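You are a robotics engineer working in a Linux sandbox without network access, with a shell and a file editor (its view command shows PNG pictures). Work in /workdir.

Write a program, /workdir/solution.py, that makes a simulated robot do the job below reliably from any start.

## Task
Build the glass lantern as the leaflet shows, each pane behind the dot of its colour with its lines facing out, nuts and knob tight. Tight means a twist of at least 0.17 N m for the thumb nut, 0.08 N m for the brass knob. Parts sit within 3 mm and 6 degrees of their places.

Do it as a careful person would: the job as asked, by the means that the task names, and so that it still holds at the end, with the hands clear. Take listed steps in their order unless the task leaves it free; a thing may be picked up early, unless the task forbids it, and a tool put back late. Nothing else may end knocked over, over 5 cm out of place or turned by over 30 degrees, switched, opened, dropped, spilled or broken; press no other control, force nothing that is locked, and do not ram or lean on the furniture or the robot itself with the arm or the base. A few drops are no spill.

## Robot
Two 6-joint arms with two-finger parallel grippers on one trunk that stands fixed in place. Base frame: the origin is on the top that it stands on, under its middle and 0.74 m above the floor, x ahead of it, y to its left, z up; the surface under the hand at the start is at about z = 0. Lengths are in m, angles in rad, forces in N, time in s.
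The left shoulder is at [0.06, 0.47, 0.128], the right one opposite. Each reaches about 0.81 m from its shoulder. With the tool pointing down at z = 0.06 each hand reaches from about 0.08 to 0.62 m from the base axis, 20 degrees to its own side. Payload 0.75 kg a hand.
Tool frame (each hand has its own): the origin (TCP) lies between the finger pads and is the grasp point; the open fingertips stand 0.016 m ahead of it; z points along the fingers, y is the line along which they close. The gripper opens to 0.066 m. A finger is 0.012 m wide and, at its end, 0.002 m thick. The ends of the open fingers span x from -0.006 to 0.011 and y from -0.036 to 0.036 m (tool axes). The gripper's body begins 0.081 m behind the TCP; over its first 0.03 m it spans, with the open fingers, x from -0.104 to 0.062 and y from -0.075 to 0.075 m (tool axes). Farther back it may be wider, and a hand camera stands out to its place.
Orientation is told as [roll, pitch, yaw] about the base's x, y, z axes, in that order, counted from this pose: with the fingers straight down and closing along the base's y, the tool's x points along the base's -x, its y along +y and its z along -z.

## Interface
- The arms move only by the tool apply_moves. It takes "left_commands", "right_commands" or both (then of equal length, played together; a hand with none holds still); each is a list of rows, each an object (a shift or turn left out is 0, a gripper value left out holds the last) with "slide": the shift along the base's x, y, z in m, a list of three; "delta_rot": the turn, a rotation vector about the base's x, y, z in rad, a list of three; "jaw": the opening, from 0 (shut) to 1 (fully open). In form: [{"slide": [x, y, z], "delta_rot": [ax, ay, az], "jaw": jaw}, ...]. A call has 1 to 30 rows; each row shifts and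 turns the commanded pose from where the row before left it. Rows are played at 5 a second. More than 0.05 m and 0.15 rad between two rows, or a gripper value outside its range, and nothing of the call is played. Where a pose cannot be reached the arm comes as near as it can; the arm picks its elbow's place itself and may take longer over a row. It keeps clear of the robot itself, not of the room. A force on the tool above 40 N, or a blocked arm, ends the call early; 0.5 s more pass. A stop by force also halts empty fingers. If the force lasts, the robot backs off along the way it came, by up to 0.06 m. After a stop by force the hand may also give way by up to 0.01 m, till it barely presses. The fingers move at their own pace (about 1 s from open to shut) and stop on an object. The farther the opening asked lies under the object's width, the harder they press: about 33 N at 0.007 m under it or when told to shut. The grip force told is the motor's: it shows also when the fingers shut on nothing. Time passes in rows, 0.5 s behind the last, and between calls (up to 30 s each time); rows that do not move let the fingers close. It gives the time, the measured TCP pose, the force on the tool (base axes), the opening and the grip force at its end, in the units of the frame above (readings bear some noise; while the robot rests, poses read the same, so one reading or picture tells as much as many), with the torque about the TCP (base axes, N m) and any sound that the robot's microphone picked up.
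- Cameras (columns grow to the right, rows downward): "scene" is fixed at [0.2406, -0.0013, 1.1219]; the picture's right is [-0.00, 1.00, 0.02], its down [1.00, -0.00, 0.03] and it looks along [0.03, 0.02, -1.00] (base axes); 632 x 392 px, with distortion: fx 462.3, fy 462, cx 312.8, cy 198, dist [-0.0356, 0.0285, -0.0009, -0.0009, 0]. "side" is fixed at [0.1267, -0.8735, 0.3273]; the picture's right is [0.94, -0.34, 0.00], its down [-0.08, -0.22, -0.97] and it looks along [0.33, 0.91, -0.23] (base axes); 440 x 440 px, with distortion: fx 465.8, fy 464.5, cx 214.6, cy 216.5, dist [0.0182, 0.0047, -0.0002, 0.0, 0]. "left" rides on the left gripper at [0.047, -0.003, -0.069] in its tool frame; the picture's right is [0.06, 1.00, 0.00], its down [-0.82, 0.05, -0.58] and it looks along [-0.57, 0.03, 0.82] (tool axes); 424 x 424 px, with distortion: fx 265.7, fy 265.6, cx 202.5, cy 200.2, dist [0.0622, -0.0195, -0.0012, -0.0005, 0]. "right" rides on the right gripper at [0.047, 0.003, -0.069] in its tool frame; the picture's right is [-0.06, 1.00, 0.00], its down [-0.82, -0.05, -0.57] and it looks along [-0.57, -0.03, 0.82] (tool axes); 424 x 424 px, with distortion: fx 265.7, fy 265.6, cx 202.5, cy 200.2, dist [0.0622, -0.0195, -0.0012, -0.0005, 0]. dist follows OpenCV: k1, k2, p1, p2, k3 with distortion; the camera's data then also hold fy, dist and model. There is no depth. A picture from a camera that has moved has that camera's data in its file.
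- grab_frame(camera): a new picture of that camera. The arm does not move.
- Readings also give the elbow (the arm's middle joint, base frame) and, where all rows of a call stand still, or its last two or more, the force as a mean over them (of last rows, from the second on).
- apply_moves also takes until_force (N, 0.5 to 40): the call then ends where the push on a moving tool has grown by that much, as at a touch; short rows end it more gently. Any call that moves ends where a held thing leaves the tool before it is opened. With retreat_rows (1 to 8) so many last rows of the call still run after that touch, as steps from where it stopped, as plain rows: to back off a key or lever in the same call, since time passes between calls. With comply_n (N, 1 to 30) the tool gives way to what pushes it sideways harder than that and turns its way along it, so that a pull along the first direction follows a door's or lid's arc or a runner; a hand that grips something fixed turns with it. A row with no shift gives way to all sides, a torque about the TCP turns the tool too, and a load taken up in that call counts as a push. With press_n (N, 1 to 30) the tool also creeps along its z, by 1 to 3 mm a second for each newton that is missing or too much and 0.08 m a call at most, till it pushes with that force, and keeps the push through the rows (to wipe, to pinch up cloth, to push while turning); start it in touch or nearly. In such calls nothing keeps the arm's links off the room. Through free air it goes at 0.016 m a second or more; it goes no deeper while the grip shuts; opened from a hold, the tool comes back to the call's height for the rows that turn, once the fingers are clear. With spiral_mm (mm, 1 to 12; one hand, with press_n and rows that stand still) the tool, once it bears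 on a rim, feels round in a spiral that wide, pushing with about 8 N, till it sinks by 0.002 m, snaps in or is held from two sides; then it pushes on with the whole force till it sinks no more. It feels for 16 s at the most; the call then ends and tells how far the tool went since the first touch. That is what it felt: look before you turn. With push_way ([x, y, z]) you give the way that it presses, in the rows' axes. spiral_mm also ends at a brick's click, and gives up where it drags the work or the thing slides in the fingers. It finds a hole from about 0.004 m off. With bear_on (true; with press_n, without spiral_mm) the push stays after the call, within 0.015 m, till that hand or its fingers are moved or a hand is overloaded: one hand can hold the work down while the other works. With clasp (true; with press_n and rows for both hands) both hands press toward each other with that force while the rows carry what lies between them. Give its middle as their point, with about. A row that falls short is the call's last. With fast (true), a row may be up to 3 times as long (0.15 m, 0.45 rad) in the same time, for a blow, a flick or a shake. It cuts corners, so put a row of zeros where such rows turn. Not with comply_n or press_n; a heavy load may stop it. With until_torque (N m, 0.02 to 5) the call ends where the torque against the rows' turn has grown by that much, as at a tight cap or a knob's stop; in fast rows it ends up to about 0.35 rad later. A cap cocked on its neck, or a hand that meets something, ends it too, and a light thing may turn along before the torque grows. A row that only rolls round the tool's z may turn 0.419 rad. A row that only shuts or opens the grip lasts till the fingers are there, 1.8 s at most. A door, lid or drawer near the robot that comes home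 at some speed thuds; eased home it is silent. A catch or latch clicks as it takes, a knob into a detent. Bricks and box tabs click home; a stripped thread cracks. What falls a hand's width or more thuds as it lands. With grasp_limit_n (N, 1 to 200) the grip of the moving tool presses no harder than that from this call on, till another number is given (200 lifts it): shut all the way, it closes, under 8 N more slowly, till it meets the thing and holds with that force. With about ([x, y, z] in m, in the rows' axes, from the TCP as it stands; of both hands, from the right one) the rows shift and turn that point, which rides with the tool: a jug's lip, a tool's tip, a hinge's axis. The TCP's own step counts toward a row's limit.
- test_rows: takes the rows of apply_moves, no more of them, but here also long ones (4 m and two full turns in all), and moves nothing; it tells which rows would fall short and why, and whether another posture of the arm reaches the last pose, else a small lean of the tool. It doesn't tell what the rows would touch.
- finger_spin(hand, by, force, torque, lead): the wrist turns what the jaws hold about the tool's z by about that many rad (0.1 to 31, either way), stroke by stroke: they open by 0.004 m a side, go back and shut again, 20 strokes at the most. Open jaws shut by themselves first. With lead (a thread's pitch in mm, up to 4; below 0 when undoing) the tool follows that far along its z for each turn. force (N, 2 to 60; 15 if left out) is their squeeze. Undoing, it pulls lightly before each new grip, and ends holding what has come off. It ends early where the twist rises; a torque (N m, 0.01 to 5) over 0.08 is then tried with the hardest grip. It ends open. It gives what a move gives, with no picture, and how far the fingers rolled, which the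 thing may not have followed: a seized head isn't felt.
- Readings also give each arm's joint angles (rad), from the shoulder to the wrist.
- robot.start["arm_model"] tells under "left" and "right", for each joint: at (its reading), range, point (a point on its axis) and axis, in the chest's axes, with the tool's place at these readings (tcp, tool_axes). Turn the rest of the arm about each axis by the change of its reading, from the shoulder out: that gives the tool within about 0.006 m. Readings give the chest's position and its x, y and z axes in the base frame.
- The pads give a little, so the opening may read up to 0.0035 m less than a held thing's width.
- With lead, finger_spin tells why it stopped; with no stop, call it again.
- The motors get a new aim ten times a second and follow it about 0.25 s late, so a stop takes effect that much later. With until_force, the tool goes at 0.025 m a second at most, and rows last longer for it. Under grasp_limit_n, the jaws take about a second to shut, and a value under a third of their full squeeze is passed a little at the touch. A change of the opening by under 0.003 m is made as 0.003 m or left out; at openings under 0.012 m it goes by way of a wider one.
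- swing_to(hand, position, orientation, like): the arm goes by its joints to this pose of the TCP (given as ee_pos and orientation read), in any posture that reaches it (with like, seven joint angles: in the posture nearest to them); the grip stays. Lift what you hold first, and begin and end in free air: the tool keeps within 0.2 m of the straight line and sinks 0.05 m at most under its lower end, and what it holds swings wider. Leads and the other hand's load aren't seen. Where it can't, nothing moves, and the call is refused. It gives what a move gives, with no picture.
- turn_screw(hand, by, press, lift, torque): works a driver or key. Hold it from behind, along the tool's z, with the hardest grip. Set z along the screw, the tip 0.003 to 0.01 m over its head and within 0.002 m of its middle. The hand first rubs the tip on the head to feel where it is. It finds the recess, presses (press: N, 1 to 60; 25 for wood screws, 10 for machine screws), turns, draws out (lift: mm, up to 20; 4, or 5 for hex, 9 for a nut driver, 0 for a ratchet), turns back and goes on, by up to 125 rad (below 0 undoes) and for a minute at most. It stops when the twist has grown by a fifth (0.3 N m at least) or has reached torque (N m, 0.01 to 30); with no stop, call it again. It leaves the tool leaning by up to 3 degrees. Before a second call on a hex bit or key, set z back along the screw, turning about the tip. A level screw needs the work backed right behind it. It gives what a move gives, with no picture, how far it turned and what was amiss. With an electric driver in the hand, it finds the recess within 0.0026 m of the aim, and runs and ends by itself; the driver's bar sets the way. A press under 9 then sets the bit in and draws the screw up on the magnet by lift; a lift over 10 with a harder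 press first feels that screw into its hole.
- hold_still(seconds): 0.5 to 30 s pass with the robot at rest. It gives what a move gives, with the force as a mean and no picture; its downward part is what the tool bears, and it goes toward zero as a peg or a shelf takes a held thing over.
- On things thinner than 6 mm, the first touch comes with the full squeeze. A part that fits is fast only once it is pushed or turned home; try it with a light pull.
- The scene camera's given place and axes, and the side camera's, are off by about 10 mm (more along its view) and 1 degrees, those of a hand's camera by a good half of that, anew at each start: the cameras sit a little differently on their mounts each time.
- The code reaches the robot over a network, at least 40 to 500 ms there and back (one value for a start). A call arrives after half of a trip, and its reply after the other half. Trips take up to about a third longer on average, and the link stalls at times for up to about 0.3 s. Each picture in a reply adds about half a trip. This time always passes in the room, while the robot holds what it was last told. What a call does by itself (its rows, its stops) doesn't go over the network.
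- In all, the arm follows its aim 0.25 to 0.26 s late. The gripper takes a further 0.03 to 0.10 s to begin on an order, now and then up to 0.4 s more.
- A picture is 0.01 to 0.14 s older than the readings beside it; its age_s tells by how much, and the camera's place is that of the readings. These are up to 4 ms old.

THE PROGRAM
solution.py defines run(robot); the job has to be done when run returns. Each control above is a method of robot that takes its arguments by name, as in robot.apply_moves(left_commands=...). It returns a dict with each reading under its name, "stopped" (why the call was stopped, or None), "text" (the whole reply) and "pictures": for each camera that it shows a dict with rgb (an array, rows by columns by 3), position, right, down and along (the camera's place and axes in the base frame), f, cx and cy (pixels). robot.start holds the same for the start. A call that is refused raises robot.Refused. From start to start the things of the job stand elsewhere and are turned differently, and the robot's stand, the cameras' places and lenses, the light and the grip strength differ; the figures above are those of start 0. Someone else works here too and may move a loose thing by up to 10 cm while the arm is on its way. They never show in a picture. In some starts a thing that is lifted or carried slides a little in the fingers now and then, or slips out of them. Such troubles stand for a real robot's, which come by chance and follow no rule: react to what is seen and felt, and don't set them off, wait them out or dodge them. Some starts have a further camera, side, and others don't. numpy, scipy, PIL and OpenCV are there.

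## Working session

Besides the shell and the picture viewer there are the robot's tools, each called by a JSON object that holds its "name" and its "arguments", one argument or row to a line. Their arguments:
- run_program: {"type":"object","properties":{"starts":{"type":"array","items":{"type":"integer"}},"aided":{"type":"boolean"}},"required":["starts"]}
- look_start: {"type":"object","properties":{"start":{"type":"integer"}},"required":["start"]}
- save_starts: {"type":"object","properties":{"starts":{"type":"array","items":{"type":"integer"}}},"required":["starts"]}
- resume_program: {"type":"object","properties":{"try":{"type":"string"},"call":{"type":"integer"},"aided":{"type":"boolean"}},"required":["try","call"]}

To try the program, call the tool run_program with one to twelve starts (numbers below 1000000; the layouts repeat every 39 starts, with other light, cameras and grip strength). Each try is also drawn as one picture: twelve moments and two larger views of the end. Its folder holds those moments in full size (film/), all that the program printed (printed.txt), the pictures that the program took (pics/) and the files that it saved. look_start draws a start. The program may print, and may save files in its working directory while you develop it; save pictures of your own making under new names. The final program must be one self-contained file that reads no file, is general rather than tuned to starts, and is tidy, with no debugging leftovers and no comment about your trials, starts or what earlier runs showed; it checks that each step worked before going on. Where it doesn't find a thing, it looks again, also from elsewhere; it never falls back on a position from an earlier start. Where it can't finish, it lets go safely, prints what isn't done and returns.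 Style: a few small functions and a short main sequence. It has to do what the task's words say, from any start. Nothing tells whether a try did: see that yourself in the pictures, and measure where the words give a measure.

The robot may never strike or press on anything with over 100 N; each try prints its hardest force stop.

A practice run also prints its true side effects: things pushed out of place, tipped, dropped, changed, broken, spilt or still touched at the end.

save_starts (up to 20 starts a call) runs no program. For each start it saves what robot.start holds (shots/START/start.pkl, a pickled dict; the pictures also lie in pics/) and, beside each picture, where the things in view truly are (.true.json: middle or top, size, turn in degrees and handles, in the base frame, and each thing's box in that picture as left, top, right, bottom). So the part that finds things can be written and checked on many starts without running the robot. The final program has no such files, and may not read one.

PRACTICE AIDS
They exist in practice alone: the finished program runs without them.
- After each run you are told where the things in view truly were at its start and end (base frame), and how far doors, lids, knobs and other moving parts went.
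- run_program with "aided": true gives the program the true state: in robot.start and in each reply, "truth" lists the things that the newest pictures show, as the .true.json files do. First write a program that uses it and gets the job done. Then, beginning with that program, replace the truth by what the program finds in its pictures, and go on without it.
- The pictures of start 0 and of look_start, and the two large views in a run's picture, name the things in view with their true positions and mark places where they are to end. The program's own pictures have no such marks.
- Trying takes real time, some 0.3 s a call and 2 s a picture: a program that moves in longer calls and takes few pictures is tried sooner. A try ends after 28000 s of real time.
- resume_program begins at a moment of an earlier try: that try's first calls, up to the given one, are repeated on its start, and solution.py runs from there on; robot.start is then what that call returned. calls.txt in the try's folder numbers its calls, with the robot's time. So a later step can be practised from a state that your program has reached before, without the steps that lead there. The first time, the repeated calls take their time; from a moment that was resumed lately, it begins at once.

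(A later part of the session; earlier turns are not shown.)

{"name": "run_program", "arguments": {
  "starts": [160,122,123,126,127,133,134,137,145,154],
  "aided": false
}}

```text
start 160: the program ran to its end; ended at 2847 s after 1674 calls; force stops 0; side effects: none; picture: runs/035_start160/film.png
truly, at the start (base frame, m): slate lantern base middle [0.395, 0.058, 0.072], turned -108.0 degrees; grooved post middle [0.212, 0.364, 0.067], turned 5.0 degrees; grooved post middle [0.218, 0.3, 0.067], turned 5.0 degrees; grooved post middle [0.223, 0.235, 0.067], turned 5.0 degrees; grooved post middle [0.272, 0.37, 0.067], turned 5.0 degrees; grooved post middle [0.277, 0.305, 0.067], turned 5.0 degrees; grooved post middle [0.283, 0.24, 0.067], turned 5.0 degrees; red pane middle [0.178, -0.236, 0.062], turned 160.0 degrees; orange pane middle [0.219, -0.124, 0.062], turned 160.0 degrees; yellow pane middle [0.151, -0.311, 0.062], turned 160.0 degrees; green pane middle [0.206, -0.161, 0.062], turned 160.0 degrees; blue pane middle [0.164, -0.274, 0.062], turned 160.0 degrees; purple pane middle [0.192, -0.199, 0.062], turned 160.0 degrees; glass candle cup middle [0.165, 0.074, 0.016], turned 27.0 degrees; votive candle middle [0.449, -0.302, 0.025], turned 121.0 degrees; top ring middle [0.531, 0.431, 0.02], turned -86.0 degrees
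truly, at the end (base frame, m): slate lantern base middle [0.196, 0.016, 0.072], turned -100.0 degrees; grooved post middle [0.251, -0.031, 0.073], turned -40.0 degrees; grooved post middle [0.182, -0.055, 0.073], turned -101.0 degrees; grooved post middle [0.209, 0.087, 0.073], turned 78.0 degrees; grooved post middle [0.129, -0.008, 0.073], turned -159.0 degrees; grooved post middle [0.264, 0.04, 0.073], turned 20.0 degrees; grooved post middle [0.141, 0.062, 0.073], turned 142.0 degrees; red pane middle [0.136, 0.027, 0.075], turned -100.0 degrees; orange pane middle [0.156, -0.031, 0.075], turned -42.0 degrees; yellow pane middle [0.217, -0.043, 0.075], turned 19.0 degrees; green pane middle [0.258, 0.006, 0.075], turned 80.0 degrees; blue pane middle [0.237, 0.062, 0.075], turned 140.0 degrees; purple pane middle [0.174, 0.075, 0.075], turned -160.0 degrees; glass candle cup middle [0.196, 0.015, 0.036], turned 3.0 degrees; votive candle middle [0.196, 0.015, 0.05], turned 170.0 degrees; top ring middle [0.196, 0.016, 0.13], turned -160.0 degrees
4 5 6 5 8 4 1 4 7 4 6 7 5 5 3 3 4 3 1 3 5 5 4 4 4
  1611 M close_in 0.80/166 L 0.83/487 off -0.2 0.1 0.7 0.0 tilt 0.0 -0.0 | part -0.8 -0.2 0.2 | base -0.1 0.1 0.1 -0.0 | cam -0.0 0.5 0.3
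  1615 M close_in 0.81/165 L 0.83/489 off -0.2 -0.4 0.5 0.0 tilt 0.0 -0.0 | part -0.2 -0.5 -0.2 | base 0.2 -0.3 -0.0 0.0 | cam 0.2 -0.4 -0.1
  1616 grip knob opening 0.0238 off 0.4 -1.1 -1.3 h 0.5
  1643 TIGHT False push 11 did 5.19/5.22 moved 0.4 -0.9 -1.7 w 23.8 M 5 3 5 5 4 6 -1 4 2 3 3 4 -1 3 3 6 3 7 7 5 8 5 7 3 2 2
  1652 M close_in 0.78/166 L 0.83/496 off -0.0 0.3 -0.2 0.0 tilt -0.0 -0.0 | part -0.1 -0.0 -0.3 | base -0.1 -0.1 -0.1 -0.0 | cam 0.2 0.2 -0.1
  1653 grip knob opening 0.0235 off -0.7 0.4 0.8 h -0.2
  1663 TIGHT True push 11 did 1.38/5.14 moved 1.4 0.4 -0.7 w 23.5 M 6 4 5 0 14 15 16 18 27
  1668 M leave 0.85/163 L 0.82/486 off -0.4 0.3 -0.4 0.0 tilt 0.0 -0.0 | part 0.8 0.1 -1.1 | base -0.7 0.4 -0.7 -0.0 | cam -0.7 0.6 -0.7
1668 RESULT knob [-0.4  0.3 -0.4] 0.0 deg, share 0.85
1674 END

start 122: the program ran to its end; ended at 2976 s after 1659 calls; force stops 0; side effects: none; picture: runs/035_start122/film.png
truly, at the start (base frame, m): slate lantern base middle [0.2, 0.03, 0.072], turned -97.0 degrees; grooved post middle [0.25, 0.338, 0.067], turned 10.0 degrees; grooved post middle [0.261, 0.274, 0.067], turned 10.0 degrees; grooved post middle [0.272, 0.21, 0.067], turned 10.0 degrees; grooved post middle [0.309, 0.348, 0.067], turned 10.0 degrees; grooved post middle [0.32, 0.284, 0.067], turned 10.0 degrees; grooved post middle [0.331, 0.22, 0.067], turned 10.0 degrees; red pane middle [0.29, -0.295, 0.062], turned -180.0 degrees; orange pane middle [0.29, -0.175, 0.062], turned -180.0 degrees; yellow pane middle [0.29, -0.375, 0.062], turned -180.0 degrees; green pane middle [0.29, -0.215, 0.062], turned -180.0 degrees; blue pane middle [0.29, -0.335, 0.062], turned -180.0 degrees; purple pane middle [0.29, -0.255, 0.062],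 turned -180.0 degrees; glass candle cup middle [0.357, -0.066, 0.016], turned 75.0 degrees; votive candle middle [0.179, -0.119, 0.025], turned -13.0 degrees; top ring middle [0.577, 0.315, 0.02], turned -81.0 degrees
truly, at the end (base frame, m): slate lantern base middle [0.191, -0.024, 0.072], turned -99.0 degrees; grooved post middle [0.247, -0.069, 0.073], turned -39.0 degrees; grooved post middle [0.124, -0.051, 0.073], turned -158.0 degrees; grooved post middle [0.201, 0.047, 0.073], turned 80.0 degrees; grooved post middle [0.258, 0.002, 0.073], turned 20.0 degrees; grooved post middle [0.18, -0.095, 0.073], turned -99.0 degrees; grooved post middle [0.134, 0.021, 0.073], turned 142.0 degrees; red pane middle [0.13, -0.015, 0.075], turned -98.0 degrees; orange pane middle [0.152, -0.073, 0.075], turned -39.0 degrees; yellow pane middle [0.214, -0.082, 0.075], turned 21.0 degrees; green pane middle [0.252, -0.034, 0.075], turned 81.0 degrees; blue pane middle [0.23, 0.024, 0.075], turned 142.0 degrees; purple pane middle [0.168, 0.034, 0.075], turned -159.0 degrees; votive candle middle [0.19, -0.024, 0.05], turned 11.0 degrees; top ring middle [0.191, -0.024, 0.13], turned -99.0 degrees; copper cowl middle [0.192, -0.025, 0.149], turned 41.0 degrees
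 -1.4 -0.2 | base -0.1 -0.5 -0.1 0.0 | cam -0.2 -0.1 -0.1
  1594 M close_in 0.82/166 L 0.90/499 off 0.3 0.1 0.4 0.0 tilt 0.0 -0.0 | part -0.3 -0.1 -0.1 | base -0.0 0.1 -0.0 -0.0 | cam -0.1 0.1 -0.1
  1595 grip knob opening 0.0237 off -0.7 0.6 0.1 h 0.4
  1622 TIGHT False push 11 did 5.19/5.23 moved 0.7 -0.1 -6.0 w 23.4 M 7 3 5 5 6 4 4 8 7 7 6 6 9 3 8 9 6 4 5 4 1 6 1 5 4 5
  1633 M close_in 0.80/161 L 0.91/506 off 0.4 0.3 -0.4 0.0 tilt 0.0 0.0 | part -0.1 -1.0 -0.2 | base -0.2 -0.6 0.2 0.0 | cam 0.1 -0.1 0.2
  1636 M close_in 0.77/167 L 0.91/506 off -0.1 0.1 -0.4 0.0 tilt 0.0 0.0 | part 0.1 -0.1 -0.5 | base -0.0 0.0 -0.0 0.0 | cam -0.1 -0.0 -0.1
  1637 grip knob opening 0.0239 off 0.6 0.5 2.5 h -0.4
  1648 TIGHT True push 11 did 1.88/5.15 moved 0.5 -0.4 -2.9 w 23.9 M 7 9 6 8 4 8 4 11 17 26
  1653 M leave 0.87/161 L 0.89/535 off -0.2 -0.2 -0.6 0.0 tilt 0.0 -0.0 | part 1.5 -0.0 -0.4 | base 0.2 -0.0 0.2 -0.1 | cam 0.2 0.0 0.2
1653 RESULT knob [-0.2 -0.2 -0.6] 0.0 deg, share 0.87
1659 END

start 123: the program ran to its end; ended at 3170 s after 1614 calls; force stops 0; side effects: none; picture: runs/035_start123/film.png
truly, at the start (base frame, m): slate lantern base middle [0.414, 0.032, 0.072], turned -7.0 degrees; grooved post middle [0.308, 0.339, 0.067], turned -5.0 degrees; grooved post middle [0.302, 0.274, 0.067], turned -5.0 degrees; grooved post middle [0.296, 0.209, 0.067], turned -5.0 degrees; grooved post middle [0.368, 0.333, 0.067], turned -5.0 degrees; grooved post middle [0.362, 0.268, 0.067], turned -5.0 degrees; grooved post middle [0.355, 0.204, 0.067], turned -5.0 degrees; red pane middle [0.221, -0.311, 0.062], turned -162.0 degrees; orange pane middle [0.185, -0.197, 0.062], turned -162.0 degrees; yellow pane middle [0.246, -0.387, 0.062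], turned -162.0 degrees; green pane middle [0.197, -0.235, 0.062], turned -162.0 degrees; blue pane middle [0.234, -0.349, 0.062], turned -162.0 degrees; purple pane middle [0.209, -0.273, 0.062], turned -162.0 degrees; glass candle cup middle [0.238, 0.064, 0.016], turned 9.0 degrees; votive candle middle [0.242, -0.088, 0.025], turned -114.0 degrees; top ring middle [0.532, 0.373, 0.02], turned -84.0 degrees
truly, at the end (base frame, m): slate lantern base middle [0.223, -0.024, 0.072], turned 33.0 degrees; grooved post middle [0.287, -0.056, 0.073], turned -27.0 degrees; grooved post middle [0.227, -0.096, 0.073], turned -88.0 degrees; grooved post middle [0.218, 0.048, 0.073], turned 92.0 degrees; grooved post middle [0.159, 0.008, 0.073], turned 153.0 degrees; grooved post middle [0.284, 0.015, 0.073], turned 30.0 degrees; grooved post middle [0.164, -0.064, 0.073], turned -144.0 degrees; red pane middle [0.256, -0.076, 0.075], turned 34.0 degrees; orange pane middle [0.285, -0.02, 0.075], turned 93.0 degrees; yellow pane middle [0.252, 0.031, 0.075], turned 154.0 degrees; green pane middle [0.188, 0.028, 0.075], turned -146.0 degrees; blue pane middle [0.161, -0.027, 0.075], turned -86.0 degrees; purple pane middle [0.195, -0.079, 0.075], turned -27.0 degrees; glass candle cup middle [0.223, -0.024, 0.036], turned 13.0 degrees; votive candle middle [0.224, -0.024, 0.05], turned -111.0 degrees; top ring middle [0.222, -0.024, 0.13], turned -147.0 degrees
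am 0.1 0.2 0.3
  1521 grip knob opening 0.0236 off 0.6 0.2 0.8 h 1.4
  1547 TIGHT False push 11 did 4.99/5.12 moved -1.1 -0.1 -2.1 w 23.6 M 4 5 6 8 10 1 4 6 2 8 4 9 5 6 4 3 4 5 5 7 6 3 5 5 2
  1554 M close_in 0.81/166 L 0.90/483 off 0.2 -0.0 0.7 0.0 tilt 0.0 0.0 | part 0.1 -0.3 -0.1 | base -0.1 -0.3 -0.2 0.0 | cam -0.1 -0.3 -0.1
  1555 grip knob opening 0.0239 off -0.5 0.1 -0.3 h 0.7
  1582 TIGHT False push 11 did 5.19/5.24 moved -0.2 -0.6 -1.6 w 23.9 M 4 3 6 5 2 6 5 5 3 7 5 5 6 3 4 3 3 6 5 2 3 3 4 6 2 6
  1590 M close_in 0.79/158 L 0.91/476 off -0.2 -0.0 -0.1 0.0 tilt 0.0 0.0 | part 0.2 0.2 0.1 | base 0.0 0.1 0.2 -0.1 | cam 0.1 0.0 0.2
  1591 grip knob opening 0.0239 off -0.3 0.4 0.3 h -0.1
  1603 TIGHT True push 11 did 1.88/5.16 moved -0.4 -0.4 -0.9 w 23.9 M 4 5 3 5 5 5 5 15 18 16 31
  1608 M leave 0.85/153 L 0.86/517 off -0.4 -0.3 -1.0 0.0 tilt 0.0 -0.0 | part 0.8 -0.1 -1.4 | base 0.6 -0.2 -0.5 -0.1 | cam 0.7 -0.3 -0.6
1608 RESULT knob [-0.4 -0.3 -1. ] 0.0 deg, share 0.85
1614 END

start 126: the program ran to its end; ended at 2985 s after 1641 calls; force stops 0; side effects: none; picture: runs/035_start126/film.png
truly, at the start (base frame, m): slate lantern base middle [0.376, 0.042, 0.072], turned -110.0 degrees; grooved post middle [0.276, 0.39, 0.067], turned -2.0 degrees; grooved post middle [0.274, 0.325, 0.067], turned -2.0 degrees; grooved post middle [0.272, 0.26, 0.067], turned -2.0 degrees; grooved post middle [0.336, 0.388, 0.067], turned -2.0 degrees; grooved post middle [0.334, 0.323, 0.067], turned -2.0 degrees; grooved post middle [0.332, 0.258, 0.067], turned -2.0 degrees; red pane middle [0.259, -0.266, 0.062], turned -146.0 degrees; orange pane middle [0.192, -0.167, 0.062], turned -146.0 degrees; yellow pane middle [0.304, -0.332, 0.062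], turned -146.0 degrees; green pane middle [0.214, -0.2, 0.062], turned -146.0 degrees; blue pane middle [0.281, -0.299, 0.062], turned -146.0 degrees; purple pane middle [0.237, -0.233, 0.062], turned -146.0 degrees; glass candle cup middle [0.58, -0.225, 0.016], turned 72.0 degrees; votive candle middle [0.185, 0.017, 0.025], turned -47.0 degrees; top ring middle [0.554, 0.394, 0.02], turned -100.0 degrees
truly, at the end (base frame, m): slate lantern base middle [0.194, -0.014, 0.072], turned -93.0 degrees; grooved post middle [0.255, -0.053, 0.073], turned -33.0 degrees; grooved post middle [0.13, -0.047, 0.073], turned -154.0 degrees; grooved post middle [0.198, 0.058, 0.073], turned 87.0 degrees; grooved post middle [0.258, 0.019, 0.073], turned 28.0 degrees; grooved post middle [0.19, -0.086, 0.073], turned -93.0 degrees; grooved post middle [0.134, 0.025, 0.073], turned 147.0 degrees; red pane middle [0.132, -0.012, 0.075], turned -92.0 degrees; orange pane middle [0.16, -0.067, 0.075], turned -33.0 degrees; yellow pane middle [0.222, -0.07, 0.075], turned 27.0 degrees; green pane middle [0.256, -0.018, 0.075], turned 87.0 degrees; blue pane middle [0.228, 0.039, 0.075], turned 147.0 degrees; purple pane middle [0.167, 0.041, 0.075], turned -153.0 degrees; glass candle cup middle [0.194, -0.015, 0.036], turned 52.0 degrees; votive candle middle [0.194, -0.014, 0.05], turned -21.0 degrees; top ring middle [0.194, -0.014, 0.13], turned -153.0 degrees
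0.0 | base 0.2 -0.3 0.2 -0.0 | cam 0.2 -0.3 0.2
  1573 grip knob opening 0.0237 off 0.3 -0.5 -0.2 h 0.5
  1600 TIGHT False push 10 did 5.20/5.22 moved -1.0 -0.3 -1.8 w 24.1 M 2 8 3 5 5 -2 2 3 2 3 5 5 2 5 6 2 6 9 1 3 1 6 10 8 7 5
  1611 M close_in 0.84/161 L 0.81/423 off -0.3 -0.2 0.1 0.0 tilt 0.0 -0.0 | part 0.1 0.2 0.2 | base -0.0 0.3 0.1 -0.0 | cam 0.0 0.5 0.3
  1614 M close_in 0.86/164 L 0.80/418 off -0.4 -0.2 0.1 0.0 tilt 0.0 -0.0 | part 0.3 0.2 0.1 | base -0.1 -0.1 0.1 -0.0 | cam -0.2 -0.2 0.1
  1617 M close_in 0.81/163 L 0.82/421 off -0.3 -0.2 -0.0 0.0 tilt 0.0 -0.0 | part 0.2 0.2 -0.5 | base -0.0 0.1 -0.3 0.0 | cam 0.0 0.2 -0.3
  1618 grip knob opening 0.0241 off -0.3 -1.2 -1.6 h -0.0
  1630 TIGHT True push 10 did 2.08/5.13 moved -1.4 -2.0 -2.8 w 24.1 M 8 8 -1 1 -2 4 8 7 9 20 24
  1635 M leave 0.90/161 L 0.81/448 off -0.3 -0.2 -0.7 0.0 tilt 0.0 -0.0 | part -1.2 -1.2 -0.6 | base 0.1 -0.9 0.1 0.1 | cam -0.0 -1.2 -0.0
1635 RESULT knob [-0.3 -0.2 -0.7] 0.0 deg, share 0.90
1641 END

start 127: the program did not end by itself; ended at 656 s after 297 calls; force stops 0; side effects: none; picture: runs/035_start127/film.png
truly, at the start (base frame, m): slate lantern base middle [0.231, 0.03, 0.072], turned 78.0 degrees; grooved post middle [0.27, 0.364, 0.067], turned -9.0 degrees; grooved post middle [0.26, 0.3, 0.067], turned -9.0 degrees; grooved post middle [0.25, 0.236, 0.067], turned -9.0 degrees; grooved post middle [0.33, 0.355, 0.067], turned -9.0 degrees; grooved post middle [0.319, 0.291, 0.067], turned -9.0 degrees; grooved post middle [0.309, 0.227, 0.067], turned -9.0 degrees; red pane middle [0.232, -0.26, 0.062], turned 180.0 degrees; orange pane middle [0.232, -0.14, 0.062], turned 180.0 degrees; yellow pane middle [0.232, -0.34, 0.062], turned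 180.0 degrees; green pane middle [0.232, -0.18, 0.062], turned 180.0 degrees; blue pane middle [0.232, -0.3, 0.062], turned 180.0 degrees; purple pane middle [0.232, -0.22, 0.062], turned 180.0 degrees; glass candle cup middle [0.341, -0.148, 0.016], turned -37.0 degrees; votive candle middle [0.124, -0.182, 0.025], turned -177.0 degrees; top ring middle [0.541, 0.369, 0.02], turned -105.0 degrees
truly, at the end (base frame, m): slate lantern base middle [0.213, -0.022, 0.072], turned 61.0 degrees; grooved post middle [0.27, 0.364, 0.067], turned -9.0 degrees; grooved post middle [0.26, 0.3, 0.067], turned -9.0 degrees; grooved post middle [0.25, 0.236, 0.067], turned -9.0 degrees; grooved post middle [0.33, 0.355, 0.067], turned -9.0 degrees; grooved post middle [0.319, 0.291, 0.067], turned -9.0 degrees; grooved post middle [0.309, 0.227, 0.067], turned -9.0 degrees; red pane middle [0.232, -0.26, 0.062], turned 180.0 degrees; orange pane middle [0.232, -0.14, 0.062], turned 180.0 degrees; yellow pane middle [0.232, -0.34, 0.062], turned 180.0 degrees; green pane middle [0.232, -0.18, 0.062], turned 180.0 degrees; blue pane middle [0.232, -0.3, 0.062], turned 180.0 degrees; purple pane middle [0.232, -0.22, 0.062], turned 180.0 degrees; glass candle cup middle [0.339, -0.149, 0.016], turned -40.0 degrees; votive candle middle [0.124, -0.182, 0.025], turned -177.0 degrees; top ring middle [0.541, 0.369, 0.02], turned -105.0 degrees
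08,308,13) knob(561,-252,-2)
100 LANE [0.233 0.029] [0.214 0.006] [ 0.196 -0.016] over 0.063 -> 0.009 room 0.005
  102 fit _base/place_base base 0.99 n[180] -0.5 -0.2 0.7 0.0 -0.0 0.1
  104 fit _base/place_base base 0.99 n[148] -0.2 0.1 0.2 0.0 0.0 0.1
  106 fit _base/place_base base 0.96 n[84] -0.0 -0.2 0.0 -0.0 -0.0 -0.1
  116 spot 0.98 18.9 -6.0 -0.3 0.0 0.0 -16.8 at [ 0.214 -0.023]
116 LANE [ 0.214 -0.023] [ 0.205 -0.023] [ 0.196 -0.022] over 0.008 -> 0.003 room -0.002
  118 spot 0.99 0.3 -0.3 0.0 0.1 0.1 0.0 at [ 0.215 -0.023]
  120 spot 0.96 0.0 -0.4 0.0 -0.3 -0.0 -0.2 at [ 0.215 -0.024]
  122 spot 0.96 -0.2 0.4 0.3 0.0 0.2 0.0 at [ 0.214 -0.023]
  124 spot 0.99 0.4 0.1 0.0 0.0 -0.1 -0.0 at [ 0.215 -0.023]
  126 spot 0.98 -0.1 -0.1 -0.2 0.1 -0.0 -0.0 at [ 0.214 -0.023]
  128 spot 0.98 -0.2 -0.0 -0.1 -0.1 0.1 -0.0 at [ 0.214 -0.023]
  131 spot 0.96 0.0 0.0 -0.0 0.1 0.1 -0.0 at [ 0.214 -0.023]
  134 spot 0.94 0.4 -0.3 -0.2 -0.0 0.1 0.1 at [ 0.215 -0.023]
  136 spot 0.71 0.4 -0.3 0.3 0.1 -0.1 -0.1 at [ 0.215 -0.023]
  138 spot 0.97 0.2 -0.5 0.0 0.1 -0.1 -0.0 at [ 0.215 -0.023]
  140 spot 0.96 0.0 -0.0 0.1 0.1 0.5 0.1 at [ 0.215 -0.023]
  142 spot 0.99 -0.1 -0.2 -0.1 -0.1 0.2 0.1 at [ 0.215 -0.023]
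  144 spot 0.99 -0.5 -0.1 -0.1 0.2 -0.1 -0.1 at [ 0.215 -0.023]
  146 spot 0.96 -0.2 -0.0 -0.0 0.2 0.2 0.1 at [ 0.215 -0.023]
146 STUDIED [ 0.215  -0.0232] -29 ['red', 'orange', 'yellow', 'green', 'blue', 'purple']
  213 LANTERN 0.2 0.3 -0.4 0.0 0.0 -0.0 1s
213 STOCK complete 69s ring(545,367,15) cap(390,-245,-1) candle(125,-183,0) cup(342,-149,0) nut(213,231,13) nut(217,367,13) nut(208,308,14) knob(562,-252,-1)
213 ---- cup
  213 plan cup  right cost 0.54 lean 0.00 q5 0.32 -> 1.21  (3.9s)
  216 fit loose/take cup 0.56 n[136] 0.3 0.2 -0.9 0.0 -0.0 -0.0
  219 fit loose/close_in cup 0.65 n[136] -0.2 -0.1 0.2 0.0 -0.0 -0.0
  222 fit loose/close_in cup 0.68 n[136] -0.2 0.2 0.3 -0.0 0.0 -0.0
  223 grip cup opening 0.0488 off -0.5 0.2 1.4 
  [224] STOP apply_moves stopped in row 7 (right hand): the held thing left the tool; the commanded pose is now the measured one
Trouble: stopped in row 7 (right hand): the held thing left the tool; the commanded pose is now the measured one
224 RECOVER
  296 LANTERN 0.2 -0.1 -0.2 0.0 0.0 -0.0 1s
296 STOCK complete 80s ring(545,367,16) cap(390,-245,-1) candle(125,-182,0) cup(340,-150,-1) nut(217,367,13) nut(208,308,13) nut(213,231,13) knob(562,-252,-1)
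296 ---- cup
  296 plan cup  right cost 0.54 lean 0.00 q5 0.33 -> 1.21  (2.7s)

start 133: the program ran to its end; ended at 3318 s after 1661 calls; force stops 0; side effects: none; picture: runs/035_start133/film.png
truly, at the start (base frame, m): slate lantern base middle [0.339, 0.039, 0.072], turned 175.0 degrees; grooved post middle [0.276, 0.351, 0.067], turned -12.0 degrees; grooved post middle [0.263, 0.287, 0.067], turned -12.0 degrees; grooved post middle [0.25, 0.224, 0.067], turned -12.0 degrees; grooved post middle [0.335, 0.339, 0.067], turned -12.0 degrees; grooved post middle [0.322, 0.275, 0.067], turned -12.0 degrees; grooved post middle [0.309, 0.212, 0.067], turned -12.0 degrees; red pane middle [0.302, -0.265, 0.062], turned 174.0 degrees; orange pane middle [0.314, -0.146, 0.062], turned 174.0 degrees; yellow pane middle [0.294, -0.345, 0.062], turned 174.0 degrees; green pane middle [0.31, -0.185, 0.062], turned 174.0 degrees; blue pane middle [0.298, -0.305, 0.062], turned 174.0 degrees; purple pane middle [0.306, -0.225, 0.062], turned 174.0 degrees; glass candle cup middle [0.122, -0.076, 0.016], turned -94.0 degrees; votive candle middle [0.297, -0.446, 0.025], turned 178.0 degrees; top ring middle [0.567, 0.31, 0.02], turned -60.0 degrees
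truly, at the end (base frame, m): slate lantern base middle [0.203, -0.025, 0.072], turned -160.0 degrees; grooved post middle [0.136, -0.051, 0.073], turned -158.0 degrees; grooved post middle [0.257, -0.072, 0.073], turned -40.0 degrees; grooved post middle [0.19, -0.096, 0.073], turned -98.0 degrees; grooved post middle [0.147, 0.021, 0.073], turned 140.0 degrees; grooved post middle [0.215, 0.046, 0.073], turned 82.0 degrees; grooved post middle [0.27, 0.0, 0.073], turned 19.0 degrees; red pane middle [0.18, 0.033, 0.075], turned -160.0 degrees; orange pane middle [0.141, -0.015, 0.075], turned -100.0 degrees; yellow pane middle [0.163, -0.073, 0.075], turned -40.0 degrees; green pane middle [0.224, -0.083, 0.075], turned 20.0 degrees; blue pane middle [0.263, -0.037, 0.075], turned 80.0 degrees; purple pane middle [0.243, 0.023, 0.075], turned 140.0 degrees; glass candle cup middle [0.203, -0.026, 0.036], turned -28.0 degrees; votive candle middle [0.203, -0.025, 0.05], turned -116.0 degrees; top ring middle [0.203, -0.026, 0.13], turned -100.0 degrees
4 6 3 9 8 4 6 7 4 6 6 2 4 7 6 7 3 4 4 9 6 2 2 10 2
  1598 M close_in 0.86/167 L 0.87/451 off -0.0 0.2 0.8 0.0 tilt 0.0 -0.0 | part 0.1 -0.8 -0.1 | base -0.4 -0.9 -0.2 0.1 | cam -0.4 -0.8 -0.3
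  1599 grip knob opening 0.0240 off -0.6 -0.5 0.1 h 0.8
  1626 TIGHT False push 10 did 5.19/5.23 moved 0.5 -0.9 -1.9 w 24.0 M 7 5 8 3 6 4 7 5 6 4 7 9 5 2 1 6 5 3 6 7 4 4 1 3 3 6
  1632 M close_in 0.82/151 L 0.86/449 off 0.1 0.1 -0.0 0.0 tilt 0.0 -0.0 | part -0.4 -0.7 0.0 | base -0.5 -0.7 0.0 -0.1 | cam -0.5 -0.3 -0.2
  1635 M close_in 0.82/160 L 0.88/455 off 0.1 0.3 -0.0 0.0 tilt 0.0 -0.0 | part 0.1 -0.2 0.0 | base 0.1 0.0 0.1 0.2 | cam 0.1 -0.1 0.0
  1636 grip knob opening 0.0238 off -0.3 0.6 1.6 h -0.0
  1649 TIGHT True push 10 did 2.07/5.16 moved 1.0 0.4 -5.4 w 22.5 M 7 8 7 7 8 10 7 14 12 14 18 37
  1654 M leave 0.90/163 L 0.88/509 off -0.0 -0.2 -0.6 0.0 tilt 0.0 -0.0 | part 0.9 0.8 -0.9 | base 0.7 1.0 -0.3 -0.1 | cam 0.6 1.9 -0.2
1654 RESULT knob [-0.  -0.2 -0.6] 0.0 deg, share 0.90
1661 END

start 134: the program ran to its end; ended at 3363 s after 1721 calls; force stops 0; side effects: none; picture: runs/035_start134/film.png
truly, at the start (base frame, m): slate lantern base middle [0.22, 0.024, 0.072], turned 94.0 degrees; grooved post middle [0.234, 0.322, 0.067], turned 4.0 degrees; grooved post middle [0.239, 0.258, 0.067], turned 4.0 degrees; grooved post middle [0.244, 0.193, 0.067], turned 4.0 degrees; grooved post middle [0.294, 0.327, 0.067], turned 4.0 degrees; grooved post middle [0.299, 0.262, 0.067], turned 4.0 degrees; grooved post middle [0.304, 0.197, 0.067], turned 4.0 degrees; red pane middle [0.319, -0.28, 0.062], turned -178.0 degrees; orange pane middle [0.313, -0.16, 0.062], turned -178.0 degrees; yellow pane middle [0.322, -0.36, 0.062], turned -178.0 degrees; green pane middle [0.315, -0.2, 0.062], turned -178.0 degrees; blue pane middle [0.32, -0.32, 0.062], turned -178.0 degrees; purple pane middle [0.317, -0.24, 0.062], turned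 -178.0 degrees; glass candle cup middle [0.427, -0.031, 0.016], turned -135.0 degrees; votive candle middle [0.135, -0.341, 0.025], turned -17.0 degrees; top ring middle [0.477, 0.429, 0.02], turned -96.0 degrees
truly, at the end (base frame, m): slate lantern base middle [0.219, -0.032, 0.072], turned 79.0 degrees; grooved post middle [0.286, -0.008, 0.073], turned 19.0 degrees; grooved post middle [0.206, -0.103, 0.073], turned -99.0 degrees; grooved post middle [0.164, 0.015, 0.073], turned 140.0 degrees; grooved post middle [0.232, 0.039, 0.073], turned 80.0 degrees; grooved post middle [0.273, -0.079, 0.073], turned -40.0 degrees; grooved post middle [0.151, -0.055, 0.073], turned -161.0 degrees; red pane middle [0.279, -0.042, 0.075], turned 79.0 degrees; orange pane middle [0.26, 0.016, 0.075], turned 139.0 degrees; yellow pane middle [0.198, 0.027, 0.075], turned -160.0 degrees; green pane middle [0.157, -0.02, 0.075], turned -102.0 degrees; blue pane middle [0.177, -0.079, 0.075], turned -42.0 degrees; purple pane middle [0.239, -0.091, 0.075], turned 19.0 degrees; glass candle cup middle [0.218, -0.033, 0.036], turned -159.0 degrees; votive candle middle [0.219, -0.033, 0.05], turned -18.0 degrees; top ring middle [0.218, -0.033, 0.13], turned -161.0 degrees
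.3 0.2 | base -0.1 -0.3 0.1 -0.0 | cam 0.1 0.3 0.1
  1658 M close_in 0.83/167 L 0.89/474 off -0.4 -0.1 0.7 0.0 tilt 0.0 0.0 | part 0.5 0.2 0.3 | base 0.0 0.0 0.2 -0.0 | cam -0.0 -0.1 0.1
  1659 grip knob opening 0.0238 off -0.2 0.4 1.0 h 0.7
  1686 TIGHT False push 11 did 5.19/5.25 moved -0.5 -0.3 -1.2 w 23.8 M 9 5 5 1 8 7 5 0 6 6 5 3 6 9 6 4 5 3 1 2 7 3 7 4 8 4
  1695 M close_in 0.83/167 L 0.89/454 off -0.2 0.0 -0.1 0.0 tilt 0.0 0.0 | part -0.0 -0.4 -0.2 | base -0.4 -0.4 -0.1 -0.1 | cam -0.2 0.2 -0.1
  1698 M close_in 0.82/158 L 0.90/457 off -0.3 -0.0 -0.2 0.0 tilt 0.0 0.0 | part 0.3 -0.0 -0.3 | base -0.0 -0.1 -0.2 0.0 | cam -0.1 -0.1 -0.2
  1699 grip knob opening 0.0235 off 0.0 -0.0 0.7 h -0.2
  1710 TIGHT True push 11 did 1.78/5.17 moved -0.4 -0.8 -0.4 w 23.8 M 3 4 6 6 3 -1 11 15 22 29
  1715 M leave 0.87/161 L 0.86/518 off -0.1 -0.3 -0.6 0.0 tilt 0.0 -0.0 | part -0.2 0.1 -0.5 | base -0.1 0.2 0.1 0.0 | cam -0.1 0.4 0.2
1715 RESULT knob [-0.1 -0.3 -0.6] 0.0 deg, share 0.87
1721 END

start 137: the program ran to its end; ended at 3085 s after 1806 calls; force stops 0; side effects: none; picture: runs/035_start137/film.png
truly, at the start (base frame, m): slate lantern base middle [0.349, -0.008, 0.072], turned -64.0 degrees; grooved post middle [0.278, 0.355, 0.067], turned -26.0 degrees; grooved post middle [0.25, 0.296, 0.067], turned -26.0 degrees; grooved post middle [0.221, 0.238, 0.067], turned -26.0 degrees; grooved post middle [0.332, 0.328, 0.067], turned -26.0 degrees; grooved post middle [0.303, 0.27, 0.067], turned -26.0 degrees; grooved post middle [0.275, 0.211, 0.067], turned -26.0 degrees; red pane middle [0.286, -0.309, 0.062], turned 177.0 degrees; orange pane middle [0.291, -0.189, 0.062], turned 177.0 degrees; yellow pane middle [0.282, -0.389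, 0.062], turned 177.0 degrees; green pane middle [0.29, -0.229, 0.062], turned 177.0 degrees; blue pane middle [0.284, -0.349, 0.062], turned 177.0 degrees; purple pane middle [0.288, -0.269, 0.062], turned 177.0 degrees; glass candle cup middle [0.415, -0.204, 0.016], turned 130.0 degrees; votive candle middle [0.188, -0.265, 0.025], turned -42.0 degrees; top ring middle [0.54, 0.353, 0.02], turned -83.0 degrees
truly, at the end (base frame, m): slate lantern base middle [0.222, -0.038, 0.072], turned -43.0 degrees; grooved post middle [0.154, -0.059, 0.073], turned -165.0 degrees; grooved post middle [0.291, -0.016, 0.073], turned 20.0 degrees; grooved post middle [0.207, -0.108, 0.073], turned -102.0 degrees; grooved post middle [0.17, 0.012, 0.073], turned 138.0 degrees; grooved post middle [0.238, 0.033, 0.073], turned 76.0 degrees; grooved post middle [0.275, -0.086, 0.073], turned -43.0 degrees; red pane middle [0.18, -0.083, 0.075], turned -42.0 degrees; orange pane middle [0.242, -0.096, 0.075], turned 18.0 degrees; yellow pane middle [0.283, -0.05, 0.075], turned 78.0 degrees; green pane middle [0.264, 0.009, 0.075], turned 137.0 degrees; blue pane middle [0.204, 0.022, 0.075], turned -162.0 degrees; purple pane middle [0.162, -0.023, 0.075], turned -103.0 degrees; glass candle cup middle [0.222, -0.037, 0.036], turned -139.0 degrees; votive candle middle [0.222, -0.038, 0.05], turned 14.0 degrees; top ring middle [0.223, -0.037, 0.13], turned -162.0 degrees
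3 | base -0.1 -0.2 0.2 0.0 | cam -0.1 -0.3 0.2
  1743 M close_in 0.83/167 L 0.91/378 off -0.1 -0.2 1.0 0.0 tilt 0.0 -0.0 | part 0.1 0.3 0.0 | base -0.2 -0.0 -0.1 -0.1 | cam -0.2 0.0 -0.0
  1746 M close_in 0.81/167 L 0.91/367 off -0.5 -0.3 1.0 0.0 tilt 0.0 -0.0 | part 0.5 0.5 -0.1 | base 0.2 0.2 -0.1 0.1 | cam 0.2 0.2 -0.1
  1747 grip knob opening 0.0238 off 0.0 -0.7 1.8 h 1.0
  1774 TIGHT False push 11 did 5.20/5.26 moved -1.0 -0.3 -1.2 w 23.8 M 4 12 8 9 5 6 5 4 7 7 9 1 7 7 -1 5 1 5 4 5 2 6 8 9 -1 3
  1782 M close_in 0.85/158 L 0.92/360 off -0.0 -0.2 0.1 0.0 tilt 0.0 -0.0 | part -0.4 -0.1 -0.3 | base -0.3 -0.4 -0.3 -0.0 | cam -0.3 -0.3 -0.3
  1783 grip knob opening 0.0238 off -0.2 0.3 -0.7 h 0.1
  1795 TIGHT True push 11 did 1.97/5.18 moved -0.2 0.1 -1.2 w 23.8 M 3 1 8 9 7 6 7 10 18 17 29
  1800 M leave 0.90/163 L 0.89/423 off -0.1 -0.3 -0.6 0.0 tilt 0.0 -0.0 | part -0.3 0.4 -0.3 | base -0.0 0.5 0.3 0.4 | cam -0.1 0.6 0.2
1800 RESULT knob [-0.1 -0.3 -0.6] 0.0 deg, share 0.90
1806 END

start 145: the program ran to its end; ended at 2914 s after 1688 calls; force stops 0; side effects: none; picture: runs/035_start145/film.png
truly, at the start (base frame, m): slate lantern base middle [0.371, -0.051, 0.072], turned 176.0 degrees; grooved post middle [0.26, 0.289, 0.067], turned -2.0 degrees; grooved post middle [0.258, 0.224, 0.067], turned -2.0 degrees; grooved post middle [0.256, 0.159, 0.067], turned -2.0 degrees; grooved post middle [0.32, 0.287, 0.067], turned -2.0 degrees; grooved post middle [0.318, 0.222, 0.067], turned -2.0 degrees; grooved post middle [0.316, 0.157, 0.067], turned -2.0 degrees; red pane middle [0.4, -0.33, 0.062], turned -171.0 degrees; orange pane middle [0.381, -0.211, 0.062], turned -171.0 degrees; yellow pane middle [0.412, -0.409, 0.062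], turned -171.0 degrees; green pane middle [0.387, -0.251, 0.062], turned -171.0 degrees; blue pane middle [0.406, -0.369, 0.062], turned -171.0 degrees; purple pane middle [0.393, -0.29, 0.062], turned -171.0 degrees; glass candle cup middle [0.211, -0.115, 0.016], turned 117.0 degrees; votive candle middle [0.509, -0.229, 0.025], turned 50.0 degrees; top ring middle [0.562, 0.299, 0.02], turned -65.0 degrees
truly, at the end (base frame, m): slate lantern base middle [0.218, -0.036, 0.072], turned 173.0 degrees; grooved post middle [0.289, -0.045, 0.073], turned -7.0 degrees; grooved post middle [0.175, -0.093, 0.073], turned -128.0 degrees; grooved post middle [0.19, 0.03, 0.073], turned 110.0 degrees; grooved post middle [0.262, 0.021, 0.073], turned 50.0 degrees; grooved post middle [0.246, -0.102, 0.073], turned -69.0 degrees; grooved post middle [0.147, -0.027, 0.073], turned 174.0 degrees; red pane middle [0.226, 0.025, 0.075], turned 174.0 degrees; orange pane middle [0.168, 0.002, 0.075], turned -127.0 degrees; yellow pane middle [0.161, -0.06, 0.075], turned -67.0 degrees; green pane middle [0.211, -0.098, 0.075], turned -7.0 degrees; blue pane middle [0.268, -0.073, 0.075], turned 53.0 degrees; purple pane middle [0.275, -0.013, 0.075], turned 113.0 degrees; top ring middle [0.218, -0.036, 0.13], turned -68.0 degrees; copper cowl middle [0.218, -0.037, 0.149], turned 71.0 degrees; thumb nut middle [0.146, -0.027, 0.14], turned 175.0 degrees
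0.0 -0.1 | base 0.2 0.0 -0.0 0.2 | cam 0.4 0.3 0.2
  1625 M close_in 0.69/162 L 0.78/350 off 0.0 0.0 0.4 0.0 tilt 0.0 -0.0 | part -0.0 -0.0 -0.2 | base 0.1 -0.1 -0.0 0.0 | cam -0.0 0.1 -0.1
  1626 grip knob opening 0.0238 off -0.2 -0.9 0.5 h 0.4
  1653 TIGHT False push 11 did 5.19/5.21 moved -0.2 -0.9 -1.8 w 23.8 M 3 7 8 8 3 6 4 6 0 4 5 3 1 5 4 11 5 6 5 1 10 4 6 2 5 6
  1660 M close_in 0.74/143 L 0.80/337 off -0.1 0.2 -0.2 0.0 tilt 0.0 0.0 | part -0.6 0.0 0.2 | base -0.6 -0.3 0.3 -0.2 | cam -0.4 -0.3 0.3
  1664 M close_in 0.62/147 L 0.81/341 off 0.2 0.3 -0.5 0.0 tilt 0.0 0.0 | part 0.1 -0.3 -1.1 | base 0.1 -0.1 -0.7 -0.1 | cam 0.0 -0.0 -0.7
  1665 grip knob opening 0.0238 off -0.6 -0.4 -0.9 h -0.5
  1677 TIGHT True push 11 did 1.78/5.13 moved 1.1 0.5 -2.1 w 23.6 M 8 3 7 7 7 10 18 14 18 22 28
  1682 M leave 0.85/151 L 0.83/410 off -0.3 -0.1 -1.0 0.0 tilt 0.0 -0.0 | part 0.3 0.1 -0.9 | base 1.0 1.2 0.1 0.9 | cam 1.0 1.6 0.2
1682 RESULT knob [-0.3 -0.1 -1. ] 0.0 deg, share 0.85
1688 END

start 154: the program ran to its end; ended at 2916 s after 1527 calls; force stops 0; side effects: none; picture: runs/035_start154/film.png
truly, at the start (base frame, m): slate lantern base middle [0.307, -0.063, 0.072], turned -175.0 degrees; grooved post middle [0.258, 0.313, 0.067], turned 18.0 degrees; grooved post middle [0.278, 0.251, 0.067], turned 18.0 degrees; grooved post middle [0.297, 0.189, 0.067], turned 18.0 degrees; grooved post middle [0.315, 0.331, 0.067], turned 18.0 degrees; grooved post middle [0.335, 0.269, 0.067], turned 18.0 degrees; grooved post middle [0.354, 0.208, 0.067], turned 18.0 degrees; red pane middle [0.271, -0.325, 0.062], turned 143.0 degrees; orange pane middle [0.343, -0.228, 0.062], turned 143.0 degrees; yellow pane middle [0.224, -0.389, 0.062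], turned 143.0 degrees; green pane middle [0.319, -0.261, 0.062], turned 143.0 degrees; blue pane middle [0.247, -0.357, 0.062], turned 143.0 degrees; purple pane middle [0.295, -0.293, 0.062], turned 143.0 degrees; glass candle cup middle [0.192, -0.513, 0.016], turned -148.0 degrees; votive candle middle [0.627, -0.364, 0.025], turned -161.0 degrees; top ring middle [0.524, 0.285, 0.02], turned -108.0 degrees
truly, at the end (base frame, m): slate lantern base middle [0.232, -0.042, 0.072], turned 170.0 degrees; grooved post middle [0.303, -0.054, 0.073], turned -11.0 degrees; grooved post middle [0.186, -0.098, 0.073], turned -129.0 degrees; grooved post middle [0.207, 0.026, 0.073], turned 108.0 degrees; grooved post middle [0.279, 0.013, 0.073], turned 50.0 degrees; grooved post middle [0.257, -0.11, 0.073], turned -71.0 degrees; grooved post middle [0.161, -0.03, 0.073], turned 169.0 degrees; red pane middle [0.244, 0.018, 0.075], turned 170.0 degrees; orange pane middle [0.184, -0.001, 0.075], turned -129.0 degrees; yellow pane middle [0.173, -0.063, 0.075], turned -70.0 degrees; green pane middle [0.222, -0.103, 0.075], turned -9.0 degrees; blue pane middle [0.279, -0.082, 0.075], turned 50.0 degrees; purple pane middle [0.291, -0.021, 0.075], turned 110.0 degrees; glass candle cup middle [0.233, -0.042, 0.036], turned -157.0 degrees; votive candle middle [0.233, -0.041, 0.05], turned 10.0 degrees; top ring middle [0.232, -0.042, 0.13], turned 170.0 degrees
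.2 0.1 0.4
  1431 grip knob opening 0.0237 off 0.4 0.4 1.7 h 1.7
  1457 TIGHT False push 11 did 4.99/5.12 moved -1.0 0.1 -1.8 w 23.7 M 6 8 6 5 7 5 6 4 5 4 8 4 4 2 5 4 7 0 8 3 1 0 4 3 6
  1467 M close_in 0.74/165 L 0.84/458 off -0.0 0.0 0.4 0.0 tilt 0.0 -0.0 | part -0.1 -0.5 -0.6 | base -0.0 -0.5 -0.1 0.1 | cam -0.5 -0.3 -0.8
  1468 grip knob opening 0.0237 off -0.1 -0.5 -1.1 h 0.4
  1495 TIGHT False push 11 did 5.19/5.24 moved 0.2 -1.1 -2.1 w 23.7 M 7 1 5 0 4 4 5 8 6 7 5 8 3 9 2 3 6 7 3 2 2 3 5 3 0 1
  1502 M close_in 0.76/150 L 0.85/457 off -0.1 0.0 -0.2 0.0 tilt 0.0 0.0 | part 0.2 0.1 -0.1 | base -0.1 -0.2 0.1 -0.0 | cam 0.1 0.4 0.3
  1503 grip knob opening 0.0237 off -0.3 -0.6 -0.1 h -0.2
  1516 TIGHT True push 11 did 1.98/5.16 moved 0.3 -0.7 -3.4 w 23.7 M 2 7 5 5 4 8 11 20 23 22 23 11
  1521 M leave 0.84/163 L 0.82/495 off -0.1 -0.1 -0.5 0.0 tilt 0.0 -0.0 | part 0.3 0.9 -0.9 | base 0.4 0.9 -0.4 -0.2 | cam 0.6 1.0 -0.3
1521 RESULT knob [-0.1 -0.1 -0.5] 0.0 deg, share 0.84
1527 END
```

```bash
cd /workdir; ls runs | tail -15; tail -30 runs/035_start127/printed.txt; tail -5 runs/035_start127/calls.txt; dmesg 2>/dev/null | tail -10; free -m
```

```text
032_start144
033_start0
034_start22
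034_start24
034_start7
035_start122
035_start123
035_start126
035_start127
035_start133
035_start134
035_start137
035_start145
035_start154
035_start160
  118 spot 0.99 0.3 -0.3 0.0 0.1 0.1 0.0 at [ 0.215 -0.023]
  120 spot 0.96 0.0 -0.4 0.0 -0.3 -0.0 -0.2 at [ 0.215 -0.024]
  122 spot 0.96 -0.2 0.4 0.3 0.0 0.2 0.0 at [ 0.214 -0.023]
  124 spot 0.99 0.4 0.1 0.0 0.0 -0.1 -0.0 at [ 0.215 -0.023]
  126 spot 0.98 -0.1 -0.1 -0.2 0.1 -0.0 -0.0 at [ 0.214 -0.023]
  128 spot 0.98 -0.2 -0.0 -0.1 -0.1 0.1 -0.0 at [ 0.214 -0.023]
  131 spot 0.96 0.0 0.0 -0.0 0.1 0.1 -0.0 at [ 0.214 -0.023]
  134 spot 0.94 0.4 -0.3 -0.2 -0.0 0.1 0.1 at [ 0.215 -0.023]
  136 spot 0.71 0.4 -0.3 0.3 0.1 -0.1 -0.1 at [ 0.215 -0.023]
  138 spot 0.97 0.2 -0.5 0.0 0.1 -0.1 -0.0 at [ 0.215 -0.023]
  140 spot 0.96 0.0 -0.0 0.1 0.1 0.5 0.1 at [ 0.215 -0.023]
  142 spot 0.99 -0.1 -0.2 -0.1 -0.1 0.2 0.1 at [ 0.215 -0.023]
  144 spot 0.99 -0.5 -0.1 -0.1 0.2 -0.1 -0.1 at [ 0.215 -0.023]
  146 spot 0.96 -0.2 -0.0 -0.0 0.2 0.2 0.1 at [ 0.215 -0.023]
146 STUDIED [ 0.215  -0.0232] -29 ['red', 'orange', 'yellow', 'green', 'blue', 'purple']
  213 LANTERN 0.2 0.3 -0.4 0.0 0.0 -0.0 1s
213 STOCK complete 69s ring(545,367,15) cap(390,-245,-1) candle(125,-183,0) cup(342,-149,0) nut(213,231,13) nut(217,367,13) nut(208,308,14) knob(562,-252,-1)
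213 ---- cup
  213 plan cup  right cost 0.54 lean 0.00 q5 0.32 -> 1.21  (3.9s)
  216 fit loose/take cup 0.56 n[136] 0.3 0.2 -0.9 0.0 -0.0 -0.0
  219 fit loose/close_in cup 0.65 n[136] -0.2 -0.1 0.2 0.0 -0.0 -0.0
  222 fit loose/close_in cup 0.68 n[136] -0.2 0.2 0.3 -0.0 0.0 -0.0
  223 grip cup opening 0.0488 off -0.5 0.2 1.4 
  [224] STOP apply_moves stopped in row 7 (right hand): the held thing left the tool; the commanded pose is now the measured one
Trouble: stopped in row 7 (right hand): the held thing left the tool; the commanded pose is now the measured one
224 RECOVER
  296 LANTERN 0.2 -0.1 -0.2 0.0 0.0 -0.0 1s
296 STOCK complete 80s ring(545,367,16) cap(390,-245,-1) candle(125,-182,0) cup(340,-150,-1) nut(217,367,13) nut(208,308,13) nut(213,231,13) knob(562,-252,-1)
296 ---- cup
  296 plan cup  right cost 0.54 lean 0.00 q5 0.33 -> 1.21  (2.7s)
293 618.3 s apply_moves
294 618.4 s grab_frame
295 620.7 s apply_moves
296 620.8 s grab_frame
297 655.5 s apply_moves
               total        used        free      shared  buff/cache   available
Mem:            3984         373        3334          13         525        3610
Swap:              0           0           0
```

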